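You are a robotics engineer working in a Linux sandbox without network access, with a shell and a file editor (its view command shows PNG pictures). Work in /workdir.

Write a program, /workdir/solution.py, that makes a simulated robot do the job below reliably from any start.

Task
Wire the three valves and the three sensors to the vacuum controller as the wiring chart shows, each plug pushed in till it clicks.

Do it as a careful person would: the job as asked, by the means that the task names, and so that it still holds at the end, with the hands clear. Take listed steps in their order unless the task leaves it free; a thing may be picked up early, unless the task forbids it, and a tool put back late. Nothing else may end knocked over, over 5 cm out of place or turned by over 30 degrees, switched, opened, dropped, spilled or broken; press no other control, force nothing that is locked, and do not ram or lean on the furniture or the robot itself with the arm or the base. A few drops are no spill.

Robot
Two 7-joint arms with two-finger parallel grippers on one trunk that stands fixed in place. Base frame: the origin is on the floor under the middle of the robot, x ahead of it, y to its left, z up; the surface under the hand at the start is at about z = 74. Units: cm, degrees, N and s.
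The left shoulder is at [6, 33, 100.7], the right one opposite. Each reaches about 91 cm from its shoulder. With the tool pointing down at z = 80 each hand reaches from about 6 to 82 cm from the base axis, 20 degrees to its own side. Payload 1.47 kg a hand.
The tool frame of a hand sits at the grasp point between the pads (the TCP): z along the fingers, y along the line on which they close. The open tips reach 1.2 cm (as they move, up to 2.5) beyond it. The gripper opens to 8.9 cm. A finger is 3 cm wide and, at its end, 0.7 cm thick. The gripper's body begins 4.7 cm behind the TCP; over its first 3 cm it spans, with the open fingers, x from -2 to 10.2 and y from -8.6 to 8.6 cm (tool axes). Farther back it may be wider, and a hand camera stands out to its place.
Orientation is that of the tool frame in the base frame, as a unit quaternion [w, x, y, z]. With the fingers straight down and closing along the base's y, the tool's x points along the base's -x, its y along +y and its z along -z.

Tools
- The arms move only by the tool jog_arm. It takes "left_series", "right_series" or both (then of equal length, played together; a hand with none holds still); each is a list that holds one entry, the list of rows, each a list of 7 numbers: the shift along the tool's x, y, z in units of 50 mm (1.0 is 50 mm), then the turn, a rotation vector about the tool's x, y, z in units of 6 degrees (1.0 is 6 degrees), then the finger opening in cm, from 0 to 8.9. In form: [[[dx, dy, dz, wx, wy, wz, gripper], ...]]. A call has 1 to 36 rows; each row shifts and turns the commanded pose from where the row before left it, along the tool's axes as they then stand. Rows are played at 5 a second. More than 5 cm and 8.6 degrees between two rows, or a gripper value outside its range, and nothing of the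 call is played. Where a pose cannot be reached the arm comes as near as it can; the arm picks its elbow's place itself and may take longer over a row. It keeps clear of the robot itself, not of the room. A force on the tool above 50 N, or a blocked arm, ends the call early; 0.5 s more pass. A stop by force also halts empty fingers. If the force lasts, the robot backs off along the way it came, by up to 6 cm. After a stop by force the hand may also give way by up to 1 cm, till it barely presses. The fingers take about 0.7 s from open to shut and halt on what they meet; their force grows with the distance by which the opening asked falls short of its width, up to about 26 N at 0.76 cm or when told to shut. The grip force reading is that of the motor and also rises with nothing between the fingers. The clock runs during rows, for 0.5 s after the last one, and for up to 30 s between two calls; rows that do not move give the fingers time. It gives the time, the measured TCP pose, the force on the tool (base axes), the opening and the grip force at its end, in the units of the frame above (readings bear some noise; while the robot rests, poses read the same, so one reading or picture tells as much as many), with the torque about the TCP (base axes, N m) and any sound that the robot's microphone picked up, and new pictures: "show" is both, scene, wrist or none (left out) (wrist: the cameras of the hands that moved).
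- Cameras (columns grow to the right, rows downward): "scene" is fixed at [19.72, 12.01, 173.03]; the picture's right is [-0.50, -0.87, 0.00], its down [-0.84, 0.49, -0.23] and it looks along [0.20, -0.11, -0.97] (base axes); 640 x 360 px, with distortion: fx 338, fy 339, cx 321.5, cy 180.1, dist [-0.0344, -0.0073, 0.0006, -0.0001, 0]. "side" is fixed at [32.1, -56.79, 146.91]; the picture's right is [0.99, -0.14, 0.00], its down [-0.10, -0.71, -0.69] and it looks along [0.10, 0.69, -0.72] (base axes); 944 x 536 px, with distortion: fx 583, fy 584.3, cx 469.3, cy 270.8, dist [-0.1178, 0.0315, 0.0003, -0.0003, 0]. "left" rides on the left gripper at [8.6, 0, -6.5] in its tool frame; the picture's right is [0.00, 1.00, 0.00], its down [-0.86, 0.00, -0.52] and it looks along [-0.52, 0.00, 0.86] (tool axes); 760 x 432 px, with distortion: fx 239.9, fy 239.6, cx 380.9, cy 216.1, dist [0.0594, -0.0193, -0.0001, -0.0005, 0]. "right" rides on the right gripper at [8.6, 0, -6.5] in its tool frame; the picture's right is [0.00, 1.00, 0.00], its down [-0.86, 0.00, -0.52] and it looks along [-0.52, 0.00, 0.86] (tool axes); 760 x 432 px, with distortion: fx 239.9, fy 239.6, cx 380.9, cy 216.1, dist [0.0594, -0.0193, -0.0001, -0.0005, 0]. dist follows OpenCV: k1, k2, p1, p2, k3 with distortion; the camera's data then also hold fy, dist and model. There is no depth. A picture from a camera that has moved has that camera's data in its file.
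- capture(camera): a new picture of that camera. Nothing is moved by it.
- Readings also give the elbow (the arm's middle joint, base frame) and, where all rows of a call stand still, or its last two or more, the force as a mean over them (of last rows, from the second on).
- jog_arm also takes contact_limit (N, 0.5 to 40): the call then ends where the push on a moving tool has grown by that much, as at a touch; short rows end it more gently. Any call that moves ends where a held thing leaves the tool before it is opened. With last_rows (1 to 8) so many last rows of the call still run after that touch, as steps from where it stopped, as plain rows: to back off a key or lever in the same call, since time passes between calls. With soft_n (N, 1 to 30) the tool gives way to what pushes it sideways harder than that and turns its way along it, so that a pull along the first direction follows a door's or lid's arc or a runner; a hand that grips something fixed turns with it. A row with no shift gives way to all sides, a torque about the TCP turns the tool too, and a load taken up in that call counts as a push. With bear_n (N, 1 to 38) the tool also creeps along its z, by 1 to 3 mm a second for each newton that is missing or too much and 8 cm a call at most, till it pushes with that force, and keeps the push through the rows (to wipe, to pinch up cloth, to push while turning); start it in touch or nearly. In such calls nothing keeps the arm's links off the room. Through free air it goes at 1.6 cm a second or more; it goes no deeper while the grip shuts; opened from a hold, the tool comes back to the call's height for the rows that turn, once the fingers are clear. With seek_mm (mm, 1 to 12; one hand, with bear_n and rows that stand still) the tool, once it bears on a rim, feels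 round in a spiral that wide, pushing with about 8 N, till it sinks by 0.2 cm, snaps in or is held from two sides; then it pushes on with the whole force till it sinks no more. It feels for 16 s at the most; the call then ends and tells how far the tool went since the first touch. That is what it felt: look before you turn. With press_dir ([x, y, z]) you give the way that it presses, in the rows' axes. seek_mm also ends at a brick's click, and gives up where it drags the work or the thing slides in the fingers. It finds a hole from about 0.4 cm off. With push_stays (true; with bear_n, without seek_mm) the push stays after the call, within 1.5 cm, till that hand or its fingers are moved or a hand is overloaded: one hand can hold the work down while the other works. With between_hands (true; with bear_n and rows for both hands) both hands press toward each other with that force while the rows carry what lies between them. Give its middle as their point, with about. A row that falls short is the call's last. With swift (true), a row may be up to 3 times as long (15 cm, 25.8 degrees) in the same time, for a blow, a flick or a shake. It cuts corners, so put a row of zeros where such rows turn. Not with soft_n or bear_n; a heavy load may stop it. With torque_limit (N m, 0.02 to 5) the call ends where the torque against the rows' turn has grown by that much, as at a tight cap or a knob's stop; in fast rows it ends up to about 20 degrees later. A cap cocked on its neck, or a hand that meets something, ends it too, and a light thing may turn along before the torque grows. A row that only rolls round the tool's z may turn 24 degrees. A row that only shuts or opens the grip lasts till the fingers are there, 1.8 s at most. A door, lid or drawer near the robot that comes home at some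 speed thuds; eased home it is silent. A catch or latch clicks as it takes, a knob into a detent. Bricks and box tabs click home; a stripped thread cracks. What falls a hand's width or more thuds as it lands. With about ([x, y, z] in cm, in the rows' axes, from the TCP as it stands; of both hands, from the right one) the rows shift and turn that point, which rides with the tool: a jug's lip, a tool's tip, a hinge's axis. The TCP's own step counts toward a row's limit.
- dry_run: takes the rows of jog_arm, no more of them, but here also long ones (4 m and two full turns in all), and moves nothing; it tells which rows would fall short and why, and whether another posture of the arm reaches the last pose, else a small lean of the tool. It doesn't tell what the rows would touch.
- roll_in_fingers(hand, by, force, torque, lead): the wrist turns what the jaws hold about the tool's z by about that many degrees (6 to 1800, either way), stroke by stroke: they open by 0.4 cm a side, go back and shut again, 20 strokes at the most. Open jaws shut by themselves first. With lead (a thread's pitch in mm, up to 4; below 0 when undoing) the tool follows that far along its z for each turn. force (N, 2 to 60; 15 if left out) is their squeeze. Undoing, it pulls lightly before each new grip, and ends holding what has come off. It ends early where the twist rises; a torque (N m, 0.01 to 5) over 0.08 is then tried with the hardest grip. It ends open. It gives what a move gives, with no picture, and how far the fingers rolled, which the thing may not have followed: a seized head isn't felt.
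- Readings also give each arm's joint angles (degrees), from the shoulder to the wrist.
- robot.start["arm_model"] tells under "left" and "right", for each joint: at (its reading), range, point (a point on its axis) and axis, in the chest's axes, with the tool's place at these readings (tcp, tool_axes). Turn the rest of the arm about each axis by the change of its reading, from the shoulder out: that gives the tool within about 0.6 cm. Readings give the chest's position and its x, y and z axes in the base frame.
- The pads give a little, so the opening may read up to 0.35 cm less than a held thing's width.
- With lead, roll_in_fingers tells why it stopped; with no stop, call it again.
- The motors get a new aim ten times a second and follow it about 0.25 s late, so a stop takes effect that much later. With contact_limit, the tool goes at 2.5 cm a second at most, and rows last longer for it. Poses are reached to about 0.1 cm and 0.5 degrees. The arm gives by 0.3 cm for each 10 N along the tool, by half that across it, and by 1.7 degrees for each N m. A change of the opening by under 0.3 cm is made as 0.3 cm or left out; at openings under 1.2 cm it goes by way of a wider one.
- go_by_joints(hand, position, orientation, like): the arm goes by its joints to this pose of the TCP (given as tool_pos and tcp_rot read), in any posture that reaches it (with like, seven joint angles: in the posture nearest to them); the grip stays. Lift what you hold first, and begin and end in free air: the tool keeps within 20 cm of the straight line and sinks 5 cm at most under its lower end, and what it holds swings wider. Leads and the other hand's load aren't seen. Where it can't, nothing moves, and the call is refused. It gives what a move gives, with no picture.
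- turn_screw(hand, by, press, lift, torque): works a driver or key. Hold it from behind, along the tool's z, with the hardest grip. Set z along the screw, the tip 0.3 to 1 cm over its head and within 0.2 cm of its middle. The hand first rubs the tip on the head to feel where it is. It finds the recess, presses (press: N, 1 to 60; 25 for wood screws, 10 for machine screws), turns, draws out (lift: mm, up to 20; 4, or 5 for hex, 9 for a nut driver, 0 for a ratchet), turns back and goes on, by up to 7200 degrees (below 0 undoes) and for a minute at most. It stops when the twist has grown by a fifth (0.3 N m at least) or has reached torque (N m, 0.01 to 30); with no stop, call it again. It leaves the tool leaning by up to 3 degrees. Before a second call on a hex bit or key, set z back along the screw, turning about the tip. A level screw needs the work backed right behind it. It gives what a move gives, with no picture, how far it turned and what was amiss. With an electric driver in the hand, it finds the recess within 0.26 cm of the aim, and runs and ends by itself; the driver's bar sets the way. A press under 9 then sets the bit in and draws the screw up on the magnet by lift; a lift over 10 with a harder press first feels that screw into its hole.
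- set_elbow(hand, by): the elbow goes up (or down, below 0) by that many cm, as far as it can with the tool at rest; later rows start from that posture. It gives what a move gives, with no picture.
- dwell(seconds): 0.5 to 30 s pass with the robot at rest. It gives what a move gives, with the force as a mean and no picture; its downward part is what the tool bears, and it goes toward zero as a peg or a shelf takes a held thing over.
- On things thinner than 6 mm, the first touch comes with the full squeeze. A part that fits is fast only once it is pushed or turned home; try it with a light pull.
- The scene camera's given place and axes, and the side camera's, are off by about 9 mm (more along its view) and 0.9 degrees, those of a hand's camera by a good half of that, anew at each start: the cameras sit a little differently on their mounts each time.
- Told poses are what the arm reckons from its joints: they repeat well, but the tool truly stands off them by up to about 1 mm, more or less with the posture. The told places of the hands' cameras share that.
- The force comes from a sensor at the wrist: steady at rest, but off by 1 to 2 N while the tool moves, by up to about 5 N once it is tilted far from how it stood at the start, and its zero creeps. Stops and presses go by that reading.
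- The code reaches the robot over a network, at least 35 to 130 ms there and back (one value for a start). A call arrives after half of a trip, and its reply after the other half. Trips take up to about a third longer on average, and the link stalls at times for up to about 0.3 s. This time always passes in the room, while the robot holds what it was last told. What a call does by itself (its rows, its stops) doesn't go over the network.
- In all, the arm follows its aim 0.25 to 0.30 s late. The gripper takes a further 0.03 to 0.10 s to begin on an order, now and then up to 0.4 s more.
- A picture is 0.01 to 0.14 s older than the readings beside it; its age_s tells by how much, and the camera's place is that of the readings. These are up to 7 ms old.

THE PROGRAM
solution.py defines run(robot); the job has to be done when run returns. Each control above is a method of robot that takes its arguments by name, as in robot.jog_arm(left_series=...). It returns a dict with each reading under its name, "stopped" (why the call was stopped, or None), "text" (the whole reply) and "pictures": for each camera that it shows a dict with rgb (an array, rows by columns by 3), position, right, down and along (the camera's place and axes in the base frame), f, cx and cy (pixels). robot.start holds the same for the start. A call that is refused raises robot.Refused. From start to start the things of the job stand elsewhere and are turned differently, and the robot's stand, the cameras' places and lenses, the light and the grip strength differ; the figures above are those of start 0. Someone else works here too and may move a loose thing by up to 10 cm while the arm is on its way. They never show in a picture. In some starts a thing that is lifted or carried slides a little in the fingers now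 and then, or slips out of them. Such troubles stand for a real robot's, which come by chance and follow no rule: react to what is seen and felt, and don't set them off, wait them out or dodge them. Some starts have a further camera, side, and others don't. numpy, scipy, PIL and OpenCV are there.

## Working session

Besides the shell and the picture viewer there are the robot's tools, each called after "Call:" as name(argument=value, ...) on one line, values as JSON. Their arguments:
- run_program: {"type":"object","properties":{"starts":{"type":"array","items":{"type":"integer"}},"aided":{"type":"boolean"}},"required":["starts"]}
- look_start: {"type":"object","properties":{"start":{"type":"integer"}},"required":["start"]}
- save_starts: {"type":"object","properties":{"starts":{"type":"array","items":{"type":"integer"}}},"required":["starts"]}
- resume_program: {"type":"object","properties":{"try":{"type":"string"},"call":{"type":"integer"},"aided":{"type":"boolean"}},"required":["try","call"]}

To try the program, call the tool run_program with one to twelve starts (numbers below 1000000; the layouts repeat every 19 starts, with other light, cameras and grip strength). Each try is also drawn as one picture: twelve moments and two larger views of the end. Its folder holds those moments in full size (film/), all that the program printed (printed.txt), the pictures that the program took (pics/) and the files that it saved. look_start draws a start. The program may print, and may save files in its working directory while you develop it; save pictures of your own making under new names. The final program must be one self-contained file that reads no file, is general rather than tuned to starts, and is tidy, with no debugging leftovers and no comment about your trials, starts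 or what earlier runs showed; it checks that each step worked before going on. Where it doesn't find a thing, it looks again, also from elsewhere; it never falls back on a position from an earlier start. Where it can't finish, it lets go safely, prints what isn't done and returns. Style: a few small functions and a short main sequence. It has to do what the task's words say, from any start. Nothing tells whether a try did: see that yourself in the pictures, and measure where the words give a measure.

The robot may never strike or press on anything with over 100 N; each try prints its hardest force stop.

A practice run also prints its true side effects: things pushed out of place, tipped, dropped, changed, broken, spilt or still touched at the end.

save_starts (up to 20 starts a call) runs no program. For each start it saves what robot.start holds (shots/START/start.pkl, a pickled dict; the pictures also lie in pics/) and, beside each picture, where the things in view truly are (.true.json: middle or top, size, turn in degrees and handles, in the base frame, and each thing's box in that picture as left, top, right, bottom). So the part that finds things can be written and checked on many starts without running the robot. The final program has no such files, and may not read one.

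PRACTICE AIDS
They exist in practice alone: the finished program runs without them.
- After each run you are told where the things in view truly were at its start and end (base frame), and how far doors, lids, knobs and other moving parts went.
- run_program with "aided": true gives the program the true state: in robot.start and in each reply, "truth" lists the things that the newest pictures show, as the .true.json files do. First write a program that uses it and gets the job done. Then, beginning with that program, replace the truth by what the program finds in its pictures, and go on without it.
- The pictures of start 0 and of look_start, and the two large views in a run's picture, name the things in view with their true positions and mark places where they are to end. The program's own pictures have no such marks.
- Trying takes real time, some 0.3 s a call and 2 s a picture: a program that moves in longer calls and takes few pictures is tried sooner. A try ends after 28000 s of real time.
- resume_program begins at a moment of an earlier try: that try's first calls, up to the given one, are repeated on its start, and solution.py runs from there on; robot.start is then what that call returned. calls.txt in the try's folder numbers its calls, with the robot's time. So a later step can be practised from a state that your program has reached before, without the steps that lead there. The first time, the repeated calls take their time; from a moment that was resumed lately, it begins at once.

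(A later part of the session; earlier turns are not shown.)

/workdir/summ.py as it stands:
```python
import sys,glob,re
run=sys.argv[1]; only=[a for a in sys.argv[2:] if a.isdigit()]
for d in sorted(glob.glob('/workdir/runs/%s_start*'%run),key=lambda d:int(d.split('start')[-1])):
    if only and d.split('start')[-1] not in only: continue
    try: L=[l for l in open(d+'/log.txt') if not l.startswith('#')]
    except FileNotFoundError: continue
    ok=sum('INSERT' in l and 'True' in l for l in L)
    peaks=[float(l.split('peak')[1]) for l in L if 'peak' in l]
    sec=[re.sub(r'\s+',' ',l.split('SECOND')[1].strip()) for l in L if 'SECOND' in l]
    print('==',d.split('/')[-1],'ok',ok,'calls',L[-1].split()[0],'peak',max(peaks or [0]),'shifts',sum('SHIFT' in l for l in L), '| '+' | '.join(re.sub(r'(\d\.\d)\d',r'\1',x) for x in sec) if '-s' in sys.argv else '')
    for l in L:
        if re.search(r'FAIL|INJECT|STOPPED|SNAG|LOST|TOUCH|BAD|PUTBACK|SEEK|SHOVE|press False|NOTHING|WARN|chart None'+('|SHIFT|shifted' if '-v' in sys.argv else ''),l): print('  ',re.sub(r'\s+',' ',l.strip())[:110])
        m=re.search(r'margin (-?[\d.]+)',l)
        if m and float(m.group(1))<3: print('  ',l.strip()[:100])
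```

```bash
cd /workdir; ls; cat dev/a_base.py; cat dev/e_station.py
```

```text
build.sh
cal.pkl
det.pkl
dev
dev_014
dev_031
dev_032
ed.py
ev.sh
geo.py
lay.py
lint.py
mont.py
montage.py
pair1.pkl
pics
recs.py
runs
shifts.py
shots
solution.py
start0
summ.py
t_c2.py
t_cal.py
t_cal2.py
t_cal3.py
t_cal4.py
t_cal5.py
t_cal6.py
t_cal7.py
t_cal8.py
t_chart.py
t_chart0.py
t_det.py
t_det2.py
t_find.py
t_new.py
t_pair.py
t_pair2.py
t_pl.py
t_plan.py
t_press.py
t_shift.py
t_spot.py
tb.sh
v
"""Wires the valves and sensors to the vacuum controller as the chart shows.

The left hand does the orange leads, the right hand the blue ones. Lengths are in cm, angles in degrees.
"""
import time
from collections import namedtuple
from contextlib import suppress
from itertools import combinations, permutations, product
from operator import attrgetter

import cv2
import numpy as np
from scipy import ndimage as ndi
from scipy.optimize import least_squares, minimize
from scipy.spatial.transform import Rotation

X, Y, Z = np.eye(3)
BENCH_Z = 74.0

# The socket row from left to right: valves A B C, controller V1 V2 V3 S1 S2 S3, sensors A B C.
SOCKET_Y = np.array([25.2, 20.5, 15.8, 9.5, 5.7, 1.9, -1.9, -5.7, -9.5, -15.8, -20.5, -25.2])
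SOCKET_Z = 3.55

# A plug: radius and half length of its body, and from its middle to where the cord begins; a cord's length.
PLUG_R, PLUG_HALF, TAIL, CORD = 0.65, 1.3, 2.5, 28.6

# The gripper: openings, an open fingertip in the tool frame, and heights of the TCP over the bench.
OPEN, AJAR, SHUT = 8.9, 2.1, 0.0
FINGERTIP = np.array([1.5, 4.87, 1.13])
TOUCH_Z, CARRY_Z, CLEAR_Z = 2.52, 10.0, 22.0

Pose = namedtuple("Pose", "place yaw")
Plug = namedtuple("Plug", "place yaw cord")
Step = namedtuple("Step", "plug partner socket swing cost taken landing cord")
Way = namedtuple("Way", "cost goal pivot spin offset")
Shift = namedtuple("Shift", "cost goal grip height hop move spin")
COST = attrgetter("cost")


class Stuck(Exception):
    """A part of the job cannot be done."""


# ---------------------------------------------------------------- geometry, cameras and arms

def turned(yaw):
    return Rotation.from_euler("z", yaw, degrees=True).as_matrix()


def down(yaw=0.0, pitch=0.0):
    """The tool's orientation with the fingers down."""
    return Rotation.from_euler("ZY", [yaw, pitch], degrees=True).as_matrix() @ np.diag([-1.0, 1.0, -1.0])


def heading(yaw):
    return np.stack([np.cos(np.radians(yaw)), np.sin(np.radians(yaw)), np.zeros_like(yaw, float)], -1)


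def yaw_of(way):
    return np.degrees(np.arctan2(way[1], way[0]))


def wrapped(angle):
    return (angle + 180) % 360 - 180


def slid(pose, by):
    return Pose(pose.place + by * heading(pose.yaw), pose.yaw)


def sheet(origin, right, below, width, height, scale):
    """A flat grid of points round the origin, scale of them to the cm."""
    u = np.arange(-round(width * scale / 2), round(width * scale / 2) + 1) / scale
    v = np.arange(-round(height * scale / 2), round(height * scale / 2) + 1) / scale
    return origin + u[None, :, None] * right + v[:, None, None] * below


def patch(u0, u1, v0, v1):
    """Points that fill a level rectangle, u along a pose's heading and v across it."""
    u, v = np.meshgrid(np.linspace(u0, u1, 2 + int((u1 - u0) * 6)), np.linspace(v0, v1, 2 + int((v1 - v0) * 6)))
    return np.stack([u.ravel(), v.ravel(), 0 * u.ravel()], -1)


class View:
    """A picture with its camera; mount is the camera's shift and turn from its told place."""

    def __init__(self, picture, mount):
        self.picture = picture
        told = np.array([picture["right"], picture["down"], picture["along"]], float).T
        self.axes = told @ Rotation.from_rotvec(mount[3:], degrees=True).as_matrix()
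        self.place = np.array(picture["position"], float) + told @ mount[:3]

    def project(self, points):
        p = self.picture
        c = (np.asarray(points, float) - self.place) @ self.axes
        x, y = np.moveaxis(c[..., :2] / np.maximum(c[..., 2:], 1e-3), -1, 0)
        k1, k2, p1, p2, k3 = p["dist"]
        r = np.minimum(x * x + y * y, 4.0)
        u = x * k + 2 * p1 * x * y + p2 * (r + 2 * x * x)
        v = y * k + 2 * p2 * x * y + p1 * (r + 2 * y * y)
        return np.stack([p["f"] * u + p["cx"], p["fy"] * v + p["cy"]], -1)

    def sample(self, image, points, outside=0.0):
        """The image's values where the points appear."""
        return ndi.map_coordinates(image, np.moveaxis(self.project(points)[..., ::-1], -1, 0), order=1, cval=outside)

    def mean(self, image, pose, points):
        return self.sample(image, pose.place[..., None, :] + points @ turned(pose.yaw).T).mean(-1)

    def grey(self):
        return self.picture["rgb"].mean(2).astype(np.float32)

    def balanced(self):
        rgb = self.picture["rgb"].astype(np.float32)
        return rgb / np.median(rgb[::4, ::4].reshape(-1, 3), 0)

    def tint(self):
        """Above zero where the picture is orange, below where it is blue."""
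        rgb = self.balanced()
        return (rgb[..., 0] - rgb[..., 2]) / (rgb[..., 0] + rgb[..., 2] + 0.2)

    def colour(self, sign):
        return np.clip((sign * self.tint() - 0.08) / 0.3, 0, 1)

    def coloured(self):
        return np.clip((abs(self.tint()) - 0.12) / 0.2, 0, 1)

    def black(self):
        rgb = self.balanced()
        return np.clip((0.75 - rgb.max(2) / cv2.GaussianBlur(np.clip(rgb.mean(2), 0.3, 1.3), (0, 0), 15)) / 0.4, 0, 1)


class Arm:
    """One arm: pos and rot are the measured pose, aim and aim_rot the commanded one that new rows add to."""

    def __init__(self, robot, side):
        self.robot, self.side, self.mount, self.grip, self.clicked = robot, side, np.zeros(6), OPEN, False
        self.read(robot.start)

    def read(self, reply):
        self.aim = self.pos = np.array(reply[self.side + "_tool_pos"], float)
        self.aim_rot = self.rot = Rotation.from_quat(np.roll(reply[self.side + "_tcp_rot"], -1)).as_matrix()
        self.force = np.array(reply[self.side + "_force"], float)
        self.width = reply[self.side + "_gripper_width"]
        self.elbow = reply[self.side + "_elbow"]  #DBG
        heard = "".join(line for line in reply["text"].splitlines() if line.startswith("heard"))
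        self.clicked |= "snap" in heard or "click" in heard

    def move(self, pos, rot, grip=None, step=3.0, rest=0, loaded=False, **options):
        """Go straight to a pose; False if the call was stopped. Under load the tool stays behind its aim."""
        pos, self.grip = np.array(pos, float), self.grip if grip is None else grip
        shift, turn = pos - self.aim, Rotation.from_matrix(self.aim_rot.T @ rot).as_rotvec(degrees=True)
        n = int(min(36 - rest, np.ceil(max(np.linalg.norm(shift) / step, np.linalg.norm(turn) / 7, 1))))
        axes = [self.aim_rot @ Rotation.from_rotvec(turn * i / n, degrees=True).as_matrix() for i in range(n)]
        rows = [[*(shift @ a / n / 5).tolist(), *(turn / n / 6).tolist(), self.grip] for a in axes]
        rows += [[0.0] * 6 + [self.grip]] * rest
        reply = self.robot.jog_arm(**{self.side + "_series": [rows]}, **options)
        self.read(reply)
        if loaded and not reply["stopped"]:
            self.aim, self.aim_rot = pos, rot
        return not reply["stopped"]

    def set_grip(self, grip):
        self.move(self.aim, self.aim_rot, grip, rest=2)

    def take_posture(self, joints):
        """Keep the tool's pose but bring the joints near these angles, if the arm can."""
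        pos, quat = self.pos.tolist(), np.roll(Rotation.from_matrix(self.rot).as_quat(), 1).tolist()
        with suppress(self.robot.Refused):
            self.read(self.robot.go_by_joints(hand=self.side, position=pos, orientation=quat, like=joints))

    def tilt_from(self, rot):
        return Rotation.from_matrix(self.rot @ rot.T).as_rotvec(degrees=True)

    def look(self):
        """A picture from the hand's camera, once the arm has settled."""
        time.sleep(0.4)
        return View(self.robot.capture(camera=self.side)["pictures"][self.side], self.mount)


# ---------------------------------------------------------------- a hand and its basic moves

ELBOW_OUT = [-118, 80, 139, 140, -44, 110, -145]


class Hand:
    """One hand, the colour of its leads (sign: +1 orange, -1 blue) and the sockets as that hand measures them."""

    def __init__(self, robot, side, sign):
        self.arm, self.sign, self.name = Arm(robot, side), sign, "valves" if sign > 0 else "sensors"
        self.pin = 1.0 if sign > 0 else 1.4
        self.bench, self.row, self.ahead, self.sockets, self.links = BENCH_Z, None, None, None, None
        self.clicked, self.filled = [], []
        self.source, self.drop = None, None
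        self.tried, self.must_shift, self.chance = [], False, np.random.default_rng(0)

    def at(self, ahead, aside, up):
        """A point given from the middle of the socket row, toward this hand's side, and its height over the bench."""
        return self.row.place + turned(self.row.yaw) @ [ahead, aside * self.sign, up - SOCKET_Z]

    def over(self, point, height):
        return np.array([point[0], point[1], self.bench + height])

    def level(self, turn=0.0, pitch=0.0):
        """The fingers down and square to the socket row, but for a turn toward this hand's side."""
        return down(self.row.yaw + turn * self.sign, pitch)

    def turn_of(self, pose):
        return wrapped(pose.yaw - self.row.yaw) * self.sign

    def rise(self):
        """Let go and lift the hand clear, giving way to any cord that catches on a finger."""
        arm = self.arm
        arm.set_grip(max(arm.grip, AJAR))
        zero, rot, floor = arm.force, arm.rot, arm.pos[2]
        for _ in range(8):
            clear = self.over(arm.pos, CLEAR_Z)
            if arm.pos[2] > clear[2] - 1 or arm.move(clear, rot, step=0.6, contact_limit=5):
                return
            log('  RISE SNAG', arm.pos[2] - self.bench, arm.force - zero)
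            way = arm.force - zero + self.chance.normal(size=3)
            eased = arm.pos + 2 * way / np.linalg.norm(way)
            arm.move([*eased[:2], max(eased[2], floor + 2)], rot, 2 * AJAR + 1 - arm.grip, step=0.5, contact_limit=4)
        raise Stuck("a cord has caught on the hand")

    def park(self):
        """Take the hand aside, with the elbow out so that the wrist has room to turn inward."""
        self.rise()
        self.arm.move([30, 42 * self.sign, 102], down(), OPEN)
        self.arm.take_posture(ELBOW_OUT)

    def turn_to(self, place, turn):
        """Turn the hand over a place; the turn that it reaches, or None if it falls far short."""
        for _ in range(2 if -80 < turn < 176 else 0):
            self.arm.move(self.over(place, CLEAR_Z), self.level(turn))
            short = self.arm.tilt_from(self.level(turn))
            log('  turn', turn, short, self.arm.elbow, level=1 if abs(short[2]) > 2 else 2)
            if np.linalg.norm(short) < 9:
                return turn + 1.5 * short[2] * self.sign
            self.park()

    def pinch(self, place, rot, height):
        """Come down with shut fingers, spread them close over a plug or cord, and close them on it.

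        height is that of the fingertips; at 0 they feel for the bench.
        """
        arm, goal = self.arm, self.over(place, TOUCH_Z + height)
        arm.move(self.over(place, 16), rot, SHUT)
        if arm.move(goal + 1.8 * Z, rot, step=0.5, contact_limit=4):
            arm.set_grip(AJAR)
            arm.move(goal - 0.6 * (height == 0) * Z, rot, step=0.2, contact_limit=4)
        log('  pinch', arm.pos - goal, arm.force, 'TOUCH' * bool(abs(arm.pos[2] - goal[2]) > 0.2))
        if arm.pos[2] > goal[2] + 0.6:
            return False
        arm.set_grip(SHUT)
        log('  width', arm.width, arm.force)
        return arm.width > 0.15

    def carry(self, pos, rot):
        """Take the held plug along gently; False if it snags or is lost."""
        return self.arm.move(pos, rot, step=0.6, contact_limit=5) and self.arm.width > 1.0


# ---------------------------------------------------------------- looking round

SEARCH_POSES = (33, 10, 100), (27, 4, 104), (40, 0, 104), (33, 18, 106)
SOCKET_POSES = (-9, 5, 12.5, -25), (-9, 17, 12.5, 0), (-4.2, 20.6, 6.5, 0), (-4.2, 13, 6.5, 0), (-4.2, 5.7, 6.5, 0)
CHART_POSES = (-2, 5, 17), (1, 0, 19), (1, 10, 17), (-4, -4, 19), (3, 5, 15)
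SURVEY_POSES = (-11.5, 13, 26), (-12, 7, 27), (-12, 19, 27), (-10, 11, 23), (-14, 17, 31), (-14, 9, 31)


def feel_bench(hand, view):
    """The bench's height, from a light touch where this view shows it bare."""
    spots = sheet(hand.at(-7.5, 15, 0), X, Y, 12, 32, 4)
    clutter = view.sample(np.maximum(view.coloured(), view.black()), spots)
    spot = spots.reshape(-1, 3)[ndi.gaussian_filter(clutter, 6, mode="constant", cval=0.3).argmin()]
    hand.pinch(spot, hand.level(), 0)
    bench = hand.arm.pos[2] - TOUCH_Z
    log('bench', bench, spot - hand.row.place, ndi.gaussian_filter(clutter, 6, mode="constant", cval=0.3).min() * 100, 'WARN' * bool(abs(bench - 74) > 0.12))
    hand.rise()
    return bench


def find_sockets(hand):
    """Find the socket row, and with it how the hand's camera sits on its mount."""
    arm = hand.arm
    for attempt, (x, y, z) in enumerate(SEARCH_POSES):
        arm.move([x, y * hand.sign, z], down(0, -25), OPEN)
        hand.row, views = spot_row(arm.look()), []
        if not hand.row:
            continue
        for ahead, aside, up, pitch in SOCKET_POSES:
            arm.move(hand.at(ahead - 0.5 * attempt, aside, up + 0.5 * attempt), hand.level(0, pitch))
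            views.append(arm.look())
        tips = [arm.pos + arm.rot @ (FINGERTIP * [1, side, 1]) for side in (-1, 1)]
        hand.bench = feel_bench(hand, views[1])
        row = Pose(hand.over(hand.row.place, SOCKET_Z), hand.row.yaw)
        fit = calibrate([view.picture for view in views], tips, row)
        if fit:
            arm.mount, hand.row, hand.sockets = fit
            hand.ahead = heading(hand.row.yaw)
            return
    raise Stuck("the sockets were not found")


def find_links(hand):
    """The pairs of sockets to join, from the chart that leans behind the controller."""
    points = sheet(hand.at(20, 0, 13.5), -turned(hand.row.yaw) @ Y, -0.3 * hand.ahead - 0.954 * Z, 84, 40, 10)
    for ahead, aside, up in CHART_POSES:
        hand.arm.move(hand.at(ahead, aside, up + SOCKET_Z), hand.level(0, -50), OPEN)
        links = read_chart(hand.arm.look(), hand.sign, points)
        log('chart', links, pic='chart')
        if links:
            return links
    raise Stuck("the chart could not be read")


def seated(hand, index):
    """The pose of a plug that is home in this socket."""
    return Pose(hand.sockets[index] - PLUG_HALF * hand.ahead, hand.row.yaw)


def shows(hand, view, plug):
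    return view.mean(view.colour(hand.sign), plug, BODY) > 0.6


def survey(hand, attempt):
    """Look over the bench and check that the plugs that have clicked are still in."""
    hand.arm.move(hand.at(*SURVEY_POSES[attempt % len(SURVEY_POSES)]), hand.level(0, 12), OPEN)
< truncated lines 380-468 >
...et, plug.yaw + spin), plug.place, spin, offset)
            for offset, length in zip(offsets, np.linalg.norm(offsets, axis=1)) if length > 3]


def pulls(hand, plug):
    """The slides that neither tighten a cord's bend nor draw it taut, its other end being plugged in."""
    span = plug.cord[0] - plug.cord[-1]
    ways = [way for way in slides(hand, plug) if way.offset @ span > -np.linalg.norm(span)]
    return [way._replace(cost=way.cost + 0.3) for way in ways if np.linalg.norm(span + way.offset) < CORD - 5]


def bends(hand, plug, *angles):
    """The ways to turn a plug's leg about the cord's bend, which opens by one of the angles.

    The cord springs back, most of all when its bend is tightened, so the hand turns it further.
    """
    pivot, opening, ways = plug.cord[30], -curl(plug), []
    for angle in angles:
        goal = Pose(pivot + turned(angle * opening) @ (plug.place - pivot), plug.yaw + angle * opening)
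        spin = (angle + (5 if angle > 0 else -25) + 3 * np.sign(angle) * min(len(hand.tried), 4)) * opening
        ways.append(Way(0.004 * abs(spin) + 0.5 * (angle < 0), goal, pivot, spin, np.zeros(3)))
    return ways


def goal_cost(hand, goal):
    """How badly a place suits a plug: out of the hand's easy range, or tried before."""
    ahead, left, _ = (goal.place - hand.row.place) @ turned(hand.row.yaw)
    turn = hand.turn_of(goal)
    excess = ahead + 8, -21 - ahead, abs(left) - 30, -left * hand.sign, (-55 - turn) / 20, (turn - 130) / 20
    return np.maximum(excess, 0).sum() + 0.5 * sum(nearness(goal.place, old.goal.place) for old in hand.tried)


def shifts(hand, view, plug, ways, hop=0.7):
    """The grips and moves that take a plug to a clear place by one of the ways."""
    others, found = other_leads(view, plug), []
    lack = lack_of_room(view, others, plug.place)
    ways = [way._replace(cost=way.cost + goal_cost(hand, way.goal) + 0.5 * lack(slid(way.goal, -0.3).place, 4))
            for way in ways]
    ways = sorted(ways, key=COST)[:60]
    for grip in grips_along(view, plug):
        clutter, off = view.mean(others, grip, FINGERS), np.linalg.norm(grip.place - slid(plug, -0.5).place)
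        repeats = sum(nearness(grip.place, old.grip.place) for old in hand.tried)
        grip_cost = 15 * clutter + 3 * intrusion(hand, grip) + 0.04 * off + 0.5 * repeats
        height = 0.4 * (off < 1.8 and clutter > 0.01)
        for way in ways:
            move = way.pivot + turned(way.spin) @ (grip.place - way.pivot) + way.offset - grip.place
            path_cost = 0.3 * lack(grip.place + np.outer(np.linspace(0.2, 1, 12), move), 2.2)
            found.append(Shift(way.cost + grip_cost + path_cost, way.goal, grip, height, hop, move, way.spin))
    return found


def best_shift(hand, view, plug, partner, hold):
    """The cheapest shift that makes room for the fingers at hold; a loose partner may be moved instead."""
    if not partner:
        ways = bends(hand, plug, *range(-45, -14, 5), *range(15, 101, 5)) + pulls(hand, plug)
        return min(shifts(hand, view, plug, ways), key=COST)
    found = [shift for end in (plug, partner) for shift in shifts(hand, view, end, slides(hand, end))]
    others = other_leads(view, plug)
    strangers = view.mean(others * other_leads(view, partner), hold, FINGERS) + intrusion(hand, hold)
    if strangers < 0.01 < view.mean(others, hold, FINGERS):
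        for end in (plug, partner):
            hops = shifts(hand, view, end, bends(hand, end, *range(35, 61, 5)), hop=5)
            found += [hop._replace(cost=hop.cost - 1) for hop in hops]
    return min(found, key=COST)


def turns_for(hand, shift):
    """The hand's turn at the start and the end of a shift, whichever way round leaves the wrist room."""
    spin, turns = shift.spin * hand.sign, (hand.turn_of(shift.grip), wrapped(hand.turn_of(shift.grip) + 180))
    for turn in sorted(turns, key=lambda turn: not -65 < turn + spin < 175):
        end = min(turn + spin, 175)
        if -80 < turn and end < -20:
            end = hand.turn_to(shift.grip.place + shift.move, max(end, -79))
        start = None if end is None else hand.turn_to(shift.grip.place, turn)
        if start is not None:
            return start, end


def slide(hand, shift):
    """Pinch a plug or its cord and move it over the bench."""
    arm, turns = hand.arm, turns_for(hand, shift)
    if turns and hand.pinch(shift.grip.place, hand.level(turns[0]), shift.height):
        start = hand.over(arm.pos, TOUCH_Z + shift.hop)
        arm.move(start, arm.rot, step=0.3, contact_limit=4)
        arm.move(start + shift.move, hand.level(turns[1]), step=0.35, contact_limit=3.5)
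        log('  shifted', arm.pos - start, turns, arm.tilt_from(hand.level(turns[0]))[2] * hand.sign, arm.width, arm.force)
        arm.move(hand.over(arm.pos, TOUCH_Z + 0.7), arm.rot, step=0.3, contact_limit=4)
        hand.must_shift = False
    hand.tried.append(shift)
    hand.rise()


# ---------------------------------------------------------------- picking a plug up

def look_closely(hand, plug):
    """A close view and the plug as it lies now; None for the plug if its lead is no longer there."""
    hand.arm.move(hand.over(plug.place + 7 * hand.ahead, CLEAR_Z), hand.level(0, 12), AJAR)
    view = hand.arm.look()
    near = loose_plugs(hand, view, plug.place, 4, 4, 6)
    if near:
        return view, Plug(*min(near, key=lambda other: np.linalg.norm(other.place - plug.place)), plug.cord)
    hidden = np.mean(hand.sign * view.sample(view.tint(), plug.cord[:NEAR]) > 0.15) > 0.6
    log('hover HIDDEN' if hidden else 'hover NOTHING', pic='hover')
    hand.must_shift |= hidden
    return view, plug if hidden else None


def pick(hand, plug, partner=None):
    """Lift a plug by its body if it lies clear; if not, shift it to a clear place. True if it is in the hand."""
    view, plug = look_closely(hand, plug)
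    if not plug:
        return False
    others = other_leads(view, plug)
    holds = [slid(plug, -back) for back in (0.9, 0.5, 1.3)]
    crowding = np.array([view.mean(others, hold, FINGERS) + intrusion(hand, hold) for hold in holds])
    crowding[1:] += 0.003
    hold = holds[crowding.argmin()]
    log('hover', plug.place[:2] - hand.row.place[:2], round(plug.yaw), 'crowding', 100 * np.array(crowding), 'pin', 100 * view.mean(others, plug, PIN), pic='hover', plug=plug)
    if crowding.min() < 0.015 + 0.003 * len(hand.tried) and not hand.must_shift:
        turn = hand.turn_to(hold.place, hand.turn_of(plug))
        if turn is not None:
            return lift(hand, hold, hand.level(turn), view.mean(others, plug, PIN) > 0.04)
    shift = best_shift(hand, view, plug, partner, hold)
    log('  SHIFT', 'grip', (shift.grip.place - plug.place) @ turned(plug.yaw), 'move', shift.move[:2], 'spin', int(shift.spin), 'lift', shift.hop, 'cost', shift.cost)
    slide(hand, shift)
    return False


def lift(hand, hold, rot, covered):
    """Grasp a plug and raise it; one whose pin is covered by a cord is drawn back first."""
    arm = hand.arm
    if not (hand.pinch(hold.place, rot, 0) and 1.1 < arm.width < 1.45):
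        log('  BADGRASP')
        hand.must_shift = True
        hand.rise()
        return False
    hand.drop, hand.source = arm.pos[2] - hand.bench - PLUG_R, (arm.pos, rot)
    drawn = not covered or hand.carry(arm.pos + 0.3 * Z - 2.5 * heading(hold.yaw), rot)
    if drawn and hand.carry(hand.over(arm.pos, CARRY_Z), rot):
        return True
    log('  LIFT STOPPED', arm.pos[2] - hand.bench, arm.force, arm.width)
    put_back(hand)
    return False


def put_back(hand):
    """Lay the held plug down where it was taken, to be shifted before the next try."""
    arm, (pos, rot) = hand.arm, hand.source
    log('  PUTBACK', arm.width)
    if arm.width > 1.0:
        if np.linalg.norm((arm.pos - pos)[:2]) > 1:
            hand.carry(hand.over(arm.pos, CARRY_Z), arm.rot)
            hand.carry(hand.over(pos, CARRY_Z), rot)
        hand.carry(hand.over(arm.pos, TOUCH_Z + 0.4), arm.rot)
    hand.must_shift = True
    hand.rise()


# ---------------------------------------------------------------- plugging it in

def held_ahead(hand):
    """How far the held plug's middle is ahead of the TCP; None if the plug is missing or hangs askew."""
    arm, top = hand.arm, max(hand.drop, TOUCH_Z - PLUG_R) - 0.6
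    view = arm.look()
    points = sheet(arm.pos + arm.rot @ [-1, 0, top], -arm.rot @ X, arm.rot @ Y, 8, 0.3, 50)
    line = view.sample(view.colour(hand.sign), points).mean(0) > 0.5
    labels, runs = ndi.label(line)
    body = np.nonzero(labels == np.bincount(labels[line]).argmax())[0] / 50 - 3 if runs else [0]
    log('inhand', body[0], body[-1], body[-1] - body[0], arm.width, pic='hand', drop=hand.drop, arm=arm)
    return (body[0] + body[-1]) / 2 + 0.25 if 2.4 < body[-1] - body[0] < 3.8 else None


def press(hand, home, zero, shallow):
    """Push toward home in short steps that give way to side forces and tilt; True at the click.

    The full force is used only within shallow of home, where the pin has to be in its hole.
    """
    arm = hand.arm
    for _ in range(30):
        force = arm.force - zero
        push, gap = -force @ hand.ahead, (home - arm.pos) @ hand.ahead
        if push > (18 if gap > shallow else 38) or gap < -0.5:
            break
        advance = 0.25 + max(0, gap - hand.pin - 0.15) * (push < 1.5)
        shift = advance * hand.ahead + 0.035 * (force + push * hand.ahead) + 0.04 * (push > 1.5) * Z
        righted = Rotation.from_rotvec(-0.7 * arm.tilt_from(hand.level()), degrees=True).as_matrix() @ arm.aim_rot
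        moved = arm.move(arm.aim + shift, righted, loaded=True)
        log('     p', arm.pos - home, arm.force - zero, arm.tilt_from(hand.level()), arm.width, arm.clicked, level=2)
        if arm.clicked or not moved:
            break
    log('  press', arm.clicked, arm.pos - home, arm.force - zero, 'peak', push)
    arm.move(arm.pos, hand.level())
    return arm.clicked


def feel_in(hand, home, zero):
    """Feel for the hole round the place where the pin has met the rim, then press."""
    arm = hand.arm
    arm.move(home - (hand.pin + 0.4) * hand.ahead, hand.level())
    arm.move(arm.aim, arm.aim_rot, rest=8, bear_n=9, press_dir=[-1, 0, 0], seek_mm=5)
    log('  SEEK', arm.pos - home, arm.force, arm.tilt_from(hand.level()), arm.clicked)
    return arm.clicked or press(hand, home, zero, hand.pin)


def mate(hand, index, reach):
    """Line the held plug, its middle at reach, up with the socket before it and push it in; True at the click."""
    arm = hand.arm
    home = hand.sockets[index] + hand.drop * Z - (reach + PLUG_HALF) * hand.ahead
    start = home - (hand.pin + 0.4) * hand.ahead
    for _ in range(3):
        arm.move(start, hand.level())
        if np.linalg.norm((start - arm.pos)[1:]) < 0.06:
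            break
    zero, arm.clicked = arm.force, False
    if press(hand, home, zero, hand.pin - 0.3):
        return True
    return (home - arm.pos) @ hand.ahead > hand.pin - 0.3 and feel_in(hand, home, zero)


def withdraw(hand, index, before):
    """Take the plug back from a socket; False if it is lost or its pin is well in."""
    reach = held_ahead(hand)
    if reach is None or (hand.sockets[index] - hand.arm.pos) @ hand.ahead - reach - PLUG_HALF < 0.7:
        return False
    return hand.carry(before, hand.level())


def shove(hand, index):
    """Let go of a plug and, if it stands in its socket, push it home with the fingers shut round its sleeve."""
    home = hand.sockets[index] + (TOUCH_Z - 0.8) * Z - (2 * PLUG_HALF + 1.5) * hand.ahead
    for attempt in range(3):
        hand.rise()
        if hand.arm.clicked or not shows(hand, survey(hand, attempt), slid(seated(hand, index), -0.4)):
            break
        log('  SHOVE')
        if hand.pinch(home - (hand.pin + 0.2) * hand.ahead, hand.level(), SOCKET_Z - 0.8):
            press(hand, home, hand.arm.force, hand.pin + 1)
    return hand.arm.clicked


def insert(hand, index, swing=0):
    """Carry the held plug to a socket, swinging its cord aside, and plug it in; if that fails, put it back."""
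    before = hand.sockets[index] + hand.drop * Z - (2 * PLUG_HALF + hand.pin + 0.8) * hand.ahead
    above = hand.over(before, CARRY_Z)
    if swing:
        hand.carry(above, hand.level(swing))
    arrived = hand.carry(above, hand.level()) and hand.carry(before, hand.level())
    log('  carried', hand.arm.pos - before, hand.arm.force, hand.arm.width, 'CARRY STOPPED' * (not arrived))
    reach = held_ahead(hand) if arrived else None
    well_held = reach is not None and 0.3 < reach < 1.9
    if not well_held or (not mate(hand, index, reach) and withdraw(hand, index, before)):
        put_back(hand)
        return False
    if hand.arm.clicked or shove(hand, index):
        hand.clicked = sorted({*hand.clicked, index})
        log('INSERT', index, True, 'time', DBG['t'])
    hand.rise()
    return hand.arm.clicked


# ---------------------------------------------------------------- the job

def wire(hand):
    """Plug in end after end, looking anew each time, until the hand's six sockets are filled."""
    failures, before, hand.tried = 0, [], []
    for _ in range(70):
        view = survey(hand, failures)
        if len(hand.filled) == 6:
            return
        if failures > 19:
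            break
        ends = [pair for link in hand.links for pair in permutations(link)]
        begun = [(a, b) for a, b in ends if a in hand.filled and b not in hand.filled]
        leads, done = find_leads(hand, view, [a for a, _ in begun], before), False
        if begun:
            log('SECOND', begun[0][0], (leads[0][1].place - hand.row.place)[:2].round(), int(leads[0][1].yaw))
            done = pick(hand, leads[0][1]) and insert(hand, begun[0][1])
        elif leads:
            before, step = [plug for lead in leads for plug in lead], next_step(hand, view, leads)
            done = pick(hand, step.plug, step.partner) and insert(hand, step.socket, step.swing)
        failures, hand.tried = (0, []) if done else (failures + 1, hand.tried)
    raise Stuck(f"{6 - len(hand.filled)} of their 6 plugs are not in")


def work(hand):
    """Do what is left of a hand's part and take it aside; the reason if the part cannot be finished."""
    try:
        try:
            if not hand.links:
                find_sockets(hand)
                hand.links = find_links(hand)
            wire(hand)
        finally:
            hand.park()
    except (Stuck, hand.arm.robot.Refused) as trouble:
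        log('FAIL', trouble)
        return str(trouble)


def run(robot):
    log_start(robot)
    hands = Hand(robot, "left", 1), Hand(robot, "right", -1)
    for hand in hands:
        hand.park()
    for hand in hands:
        work(hand)
    for hand in hands:  # a second round checks all plugs and takes up what was left
        trouble = work(hand)
        print(f"The {hand.name} are", f"not wired: {trouble}" if trouble else "wired")
```

```bash
cd /workdir; sed -n '/^def survey/,/^def pulls/p' dev/e_station.py; cat dev/dbg.py; ls runs/033_start71 | head -30; cat build.sh
```

```text
def survey(hand, attempt):
    """Look over the bench and check that the plugs that have clicked are still in."""
    hand.arm.move(hand.at(*SURVEY_POSES[attempt % len(SURVEY_POSES)]), hand.level(0, 12), OPEN)
    view = hand.arm.look()
    hand.filled = [index for index in hand.clicked if shows(hand, view, seated(hand, index))]
    log('survey', attempt, hand.filled, np.array([view.mean(view.colour(hand.sign), seated(hand, i), BODY) for i in hand.clicked]), 'WARN' * (hand.filled != hand.clicked), pic='survey')
    return view


def loose_plugs(hand, view, middle, width, depth, scale):
    places = sheet(hand.over(middle, PLUG_R), -Y, -X, width, depth, scale)
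    return find_plugs(view, hand.sign, places[(places - hand.row.place) @ hand.ahead < -1.8])


def find_leads(hand, view, anchors, before):
    """The two ends of each unfinished lead in view, a plugged end first; before are the plugs of an earlier look.

    If it is unclear which plug belongs to that end, the next one is only shifted, to part the cords.
    """
    loose = 6 - len(hand.filled)
    plugs = loose_plugs(hand, view, hand.at(-17, 15, 0), 68, 32, 4)[:loose]
    ends = [seated(hand, index) for index in anchors] + plugs
    log('  plugs', len(plugs), loose, [(p.place[:2] - hand.row.place[:2], int(p.yaw)) for p in plugs], 'WARN' * (len(plugs) < loose))
    if not ends:
        return []
    misfits, cords = trace_cords(view, hand.sign, ends, hand.bench + 0.3)
    misfits -= 3 * np.array([[abreast(a, b) for b in ends] for a in ends])
    misfits[:len(anchors)] += [4 * any(alike(end, plug) for plug in before) for end in ends]
    pairs, clear = match_ends(np.pad(misfits, (0, loose - len(plugs)), constant_values=12))
    hand.must_shift |= bool(anchors) and not clear and len(hand.tried) < 8
    log('  UNCLEAR WARN' * (bool(anchors) and not clear), level=1 if anchors and not clear else 2)
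    whole = {a: lead_of(ends[a], cords[a, b], ends[b]) for a, b in pairs if b < len(ends)}
    return [whole.get(a) or lead_of(ends[a], cords[a, None]) for a, _ in pairs if a < len(ends)]


# ---------------------------------------------------------------- the order of the work

def first_step(hand, lead, link, k):
    """What comes of beginning a lead with its plug k. Its partner stays behind, 8 to 16 cm to the side."""
    plug, partner, side = lead[k], lead[1 - k], curl(lead[k])
    socket = link[int(side > 0)]
    apart = (partner.place - hand.sockets[socket])[1] * side
    swing = 0 if apart > 11 else 70 if side == hand.sign else -30
    cost = (max(apart - 8, 3 * (4 - apart), 0) / 14) ** 2 + (side != hand.sign) * (2.0 if swing else 0.3)
    landing = hand.sockets[socket] - 9 * hand.ahead + side * np.clip(apart, 8.5, 16) * Y
    taken = [slid(end, -by).place for end in lead for by in (0, 2)]
    return Step(plug, partner, socket, swing, cost, taken, landing, hanging_cord(hand.sockets[list(link)], hand.ahead))


def plan_cost(plan, wired):
    """How much a run of steps lays plugs under or against each other, their cords and the wired ones."""
    total = sum(step.cost + sum(4 * nearness(step.landing, cord) for cord in wired) for step in plan)
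    for step, later in combinations(plan, 2):
        total += 4 * nearness(later.landing, step.cord) + 3 * nearness(later.taken, step.cord)
        total += 2 * nearness(step.landing, later.taken)
    return total


def next_step(hand, view, leads):
    """The first step of the best plan for the leads that are left."""
    links = [link for link in hand.links if link[0] not in hand.filled]
    wired = [hanging_cord(hand.sockets[list(link)], hand.ahead) for link in hand.links if link not in links]
    which, where, coloured = range(len(leads)), range(len(links)), view.coloured()
    steps = {(a, b, k): first_step(hand, leads[a], links[b], k) for a, b, k in product(which, where, (0, 1))}
    crowding = {key: 20 * view.mean(coloured, step.plug, BESIDE) for key, step in steps.items()}
    orders = product(permutations(which), permutations(where), product((0, 1), repeat=len(leads)))
    plans = [list(zip(*order)) for order in orders]
    best = min(plans, key=lambda keys: crowding[keys[0]] + plan_cost([steps[key] for key in keys], wired))
    log('PLAN', [(steps[k].socket, int(steps[k].swing), (steps[k].plug.place - hand.row.place)[:2].round(), round((steps[k].landing - hand.row.place)[1])) for k in best])
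    return steps[best[0]]


# ---------------------------------------------------------------- shifting a plug to a clear place

def intrusion(hand, grip):
    """How deep the fingers would run into the plugs that stand out of the rig, or their linkage into the rig."""
    def depth(points, length, width):
        along, across, _ = abs((np.array(points) - grip.place) @ turned(grip.yaw)).T
        return np.minimum(length - along, width - across).max()

    taken = hand.filled + [5] * (hand.sign < 0)
    plugs = [hand.sockets[index] - out * hand.ahead for index in taken for out in (1.5, 2.5, 3.5)]
    face = [hand.at(0, aside, 0) for aside in range(-28, 29)]
    return max(0, depth(face, 2.2, 7.0), depth(plugs + face, 2.4, 3.35))


def slides(hand, plug):
    """The ways to move a plug straight over the bench; one that points far off is turned too."""
    turn = hand.turn_of(plug)
    spin = 0 if -35 < turn < 110 else -hand.sign * np.clip(turn, -80, 80)
    offsets = sheet(np.zeros(3), X, Y, 24, 24, 0.7).reshape(-1, 3)
    return [Way(0.02 * length, Pose(plug.place + offset, plug.yaw + spin), plug.place, spin, offset)
            for offset, length in zip(offsets, np.linalg.norm(offsets, axis=1)) if length > 3]


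def pulls(hand, plug):


# ---- development logging ----
import pickle
np.set_printoptions(precision=2, suppress=True, linewidth=250)
DBG = dict(n=0, last=None, recs=[], t=0)
def _fmt(a):
    if isinstance(a, (float, np.floating)): return '%.2f' % a
    if isinstance(a, (list, tuple)): return '(' + ' '.join(_fmt(x) for x in a) + ')'
    return str(a)
def log(*a, level=1, pic=None, **kw):
    line = ' '.join(_fmt(x) for x in a)
    if pic:
        DBG['n'] += 1
        name = '%03d_%s' % (DBG['n'], pic)
        line = '[%s] ' % name + line
        r = DBG['last']
        arm = kw.pop('arm', None)
        p = list(r['pictures'].values())[0]
        rec = dict(name=name, pic={k: v for k, v in p.items() if k != 'rgb'}, jpg=cv2.imencode('.png', p['rgb'][:, :, ::-1])[1], truth=r.get('truth'),
                   mount=DBG.get('mount'), pos=DBG['pose'][0], rot=DBG['pose'][1], call=DBG['calls'], kw={k: (tuple(v) if isinstance(v, tuple) else v) for k, v in kw.items()})
        with open('recs.pkl', 'ab') as f: pickle.dump(rec, f)
        if r.get('truth'):
            P = [t for t in r['truth'] if 'plug' in t['name']]
            at = kw['plug'].place if kw.get('plug') else arm.pos + arm.rot @ [-1, 0, 2] if arm else None
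            if at is not None and P:
                t = min(P, key=lambda t: np.linalg.norm(t['centre'] - at))
                if np.linalg.norm(t['centre'] - at) < 2:
                    if arm: line += ' TRUE %s yaw %s tilt %s' % ((t['centre'] - arm.pos) @ arm.rot, t['yaw'], t['tilt'])
                    else: line += ' TRUE %s dyaw %.0f tilt %s' % ((t['centre'] - at) @ turned(kw['plug'].yaw), wrapped(2 * (t['yaw'] - 90 - kw['plug'].yaw)) / 2, t['tilt'])
    with open('log.txt', 'a') as f: f.write('%s%4d %s\n' % ('#' if level > 1 else ' ', DBG.get('calls', 0), line))
def log_start(robot):
    DBG['calls'] = 0
    def wrap(name):
        fn = getattr(robot, name)
        def call(*a, **k):
            r = fn(*a, **k); DBG['calls'] += 1
            if name == 'capture': DBG['last'] = r
            elif name != 'dry_run':
                DBG['t'] = r.get('time')
                if r['stopped']: log('      stop:', str(r['stopped'])[:120], level=2)
                extra = [l for l in r['text'].split('\n') if not l.startswith(('time', 'left', 'right', 'chest'))]
                if extra: log('      >', ' | '.join(extra)[:260], level=2)
            return r
        setattr(robot, name, call)
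    for n in ('jog_arm', 'capture', 'dwell', 'go_by_joints', 'dry_run', 'set_elbow'): wrap(n)
    look = Arm.look
    def look2(self):
        DBG['mount'] = self.mount; DBG['pose'] = self.pos, self.rot
        return look(self)
    Arm.look = look2
calls.txt
film
film.png
log.txt
pics
printed.txt
recs.pkl
solution.py
cd /workdir
if [ "$1" = final ]; then
  cat dev/a_base.py dev/b_rig.py dev/c_chart.py dev/d_leads.py dev/e_station.py | grep -v -E '^\s*log(_start)?\(|#DBG' > solution.py
else
  cat dev/a_base.py dev/b_rig.py dev/c_chart.py dev/d_leads.py dev/e_station.py dev/dbg.py > solution.py
fi
```

```bash
cd /workdir; python3 summ.py 033 71 -v | tail -150
```

```text
== 033_start71 ok 12 calls 619 peak 30.79 shifts 3 
   302 SHIFT grip [-9.42 0.5 -0.35] move [-5.55 -1.39] spin -75 lift 0.70 cost 0.66
   310 shifted [-5.54 -1.46 0.02] (26.02 101.34) 75.31 0.36 [-0.5 -0.3 0. ]
   394 press False [-1.52 0.44 -0.01] [-19.9 -3.5 1.6] peak 19.89
   397 SEEK [-1.83 0.2 0.03] [-0.8 0. -0.6] [-1.15 0. -1.03] False
   407 press False [-1.52 0.47 -0.07] [-19.4 -3.3 1.6] peak 19.39
   410 PUTBACK 1.25
   419 SHIFT grip [-0.4 -0. 0. ] move [-4.53 -1.47] spin -20 lift 0.70 cost 0.08
   427 shifted [-4.6 -1.48 -0.06] (67.06 87.01) 19.83 1.25 [-0.3 -0.1 -0.3]
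   457 press False [-1.41 0.38 0.05] [-18.9 -4. 1.7] peak 18.89
   460 SEEK [-1.86 0.3 -0.04] [-0.4 -0.5 -0.4] [-1.15 0. -0.69] False
   490 press False [-0.51 0.39 0.01] [-32.5 -3.3 -1.1] peak 30.79
   525 press False [-1.46 0.43 -0.04] [-18.9 -3.2 1.4] peak 18.89
   528 SEEK [-1.83 0.23 -0.01] [-0.5 -0.4 -0.2] [-1.15 -0.11 -0.81] False
   538 press False [-1.45 0.44 -0.11] [-19. -4. 1.9] peak 18.99
   541 PUTBACK 1.25
   550 SHIFT grip [-0.4 0. 0. ] move [-4.54 -3.14] spin -23 lift 0.70 cost 0.13
   558 shifted [-4.51 -3.15 -0.04] (43.28 66.41) 23.36 1.25 [-0.4 0.1 -0.3]
   605 RISE SNAG 5.07 [-3.6 14.2 -4.4]
```

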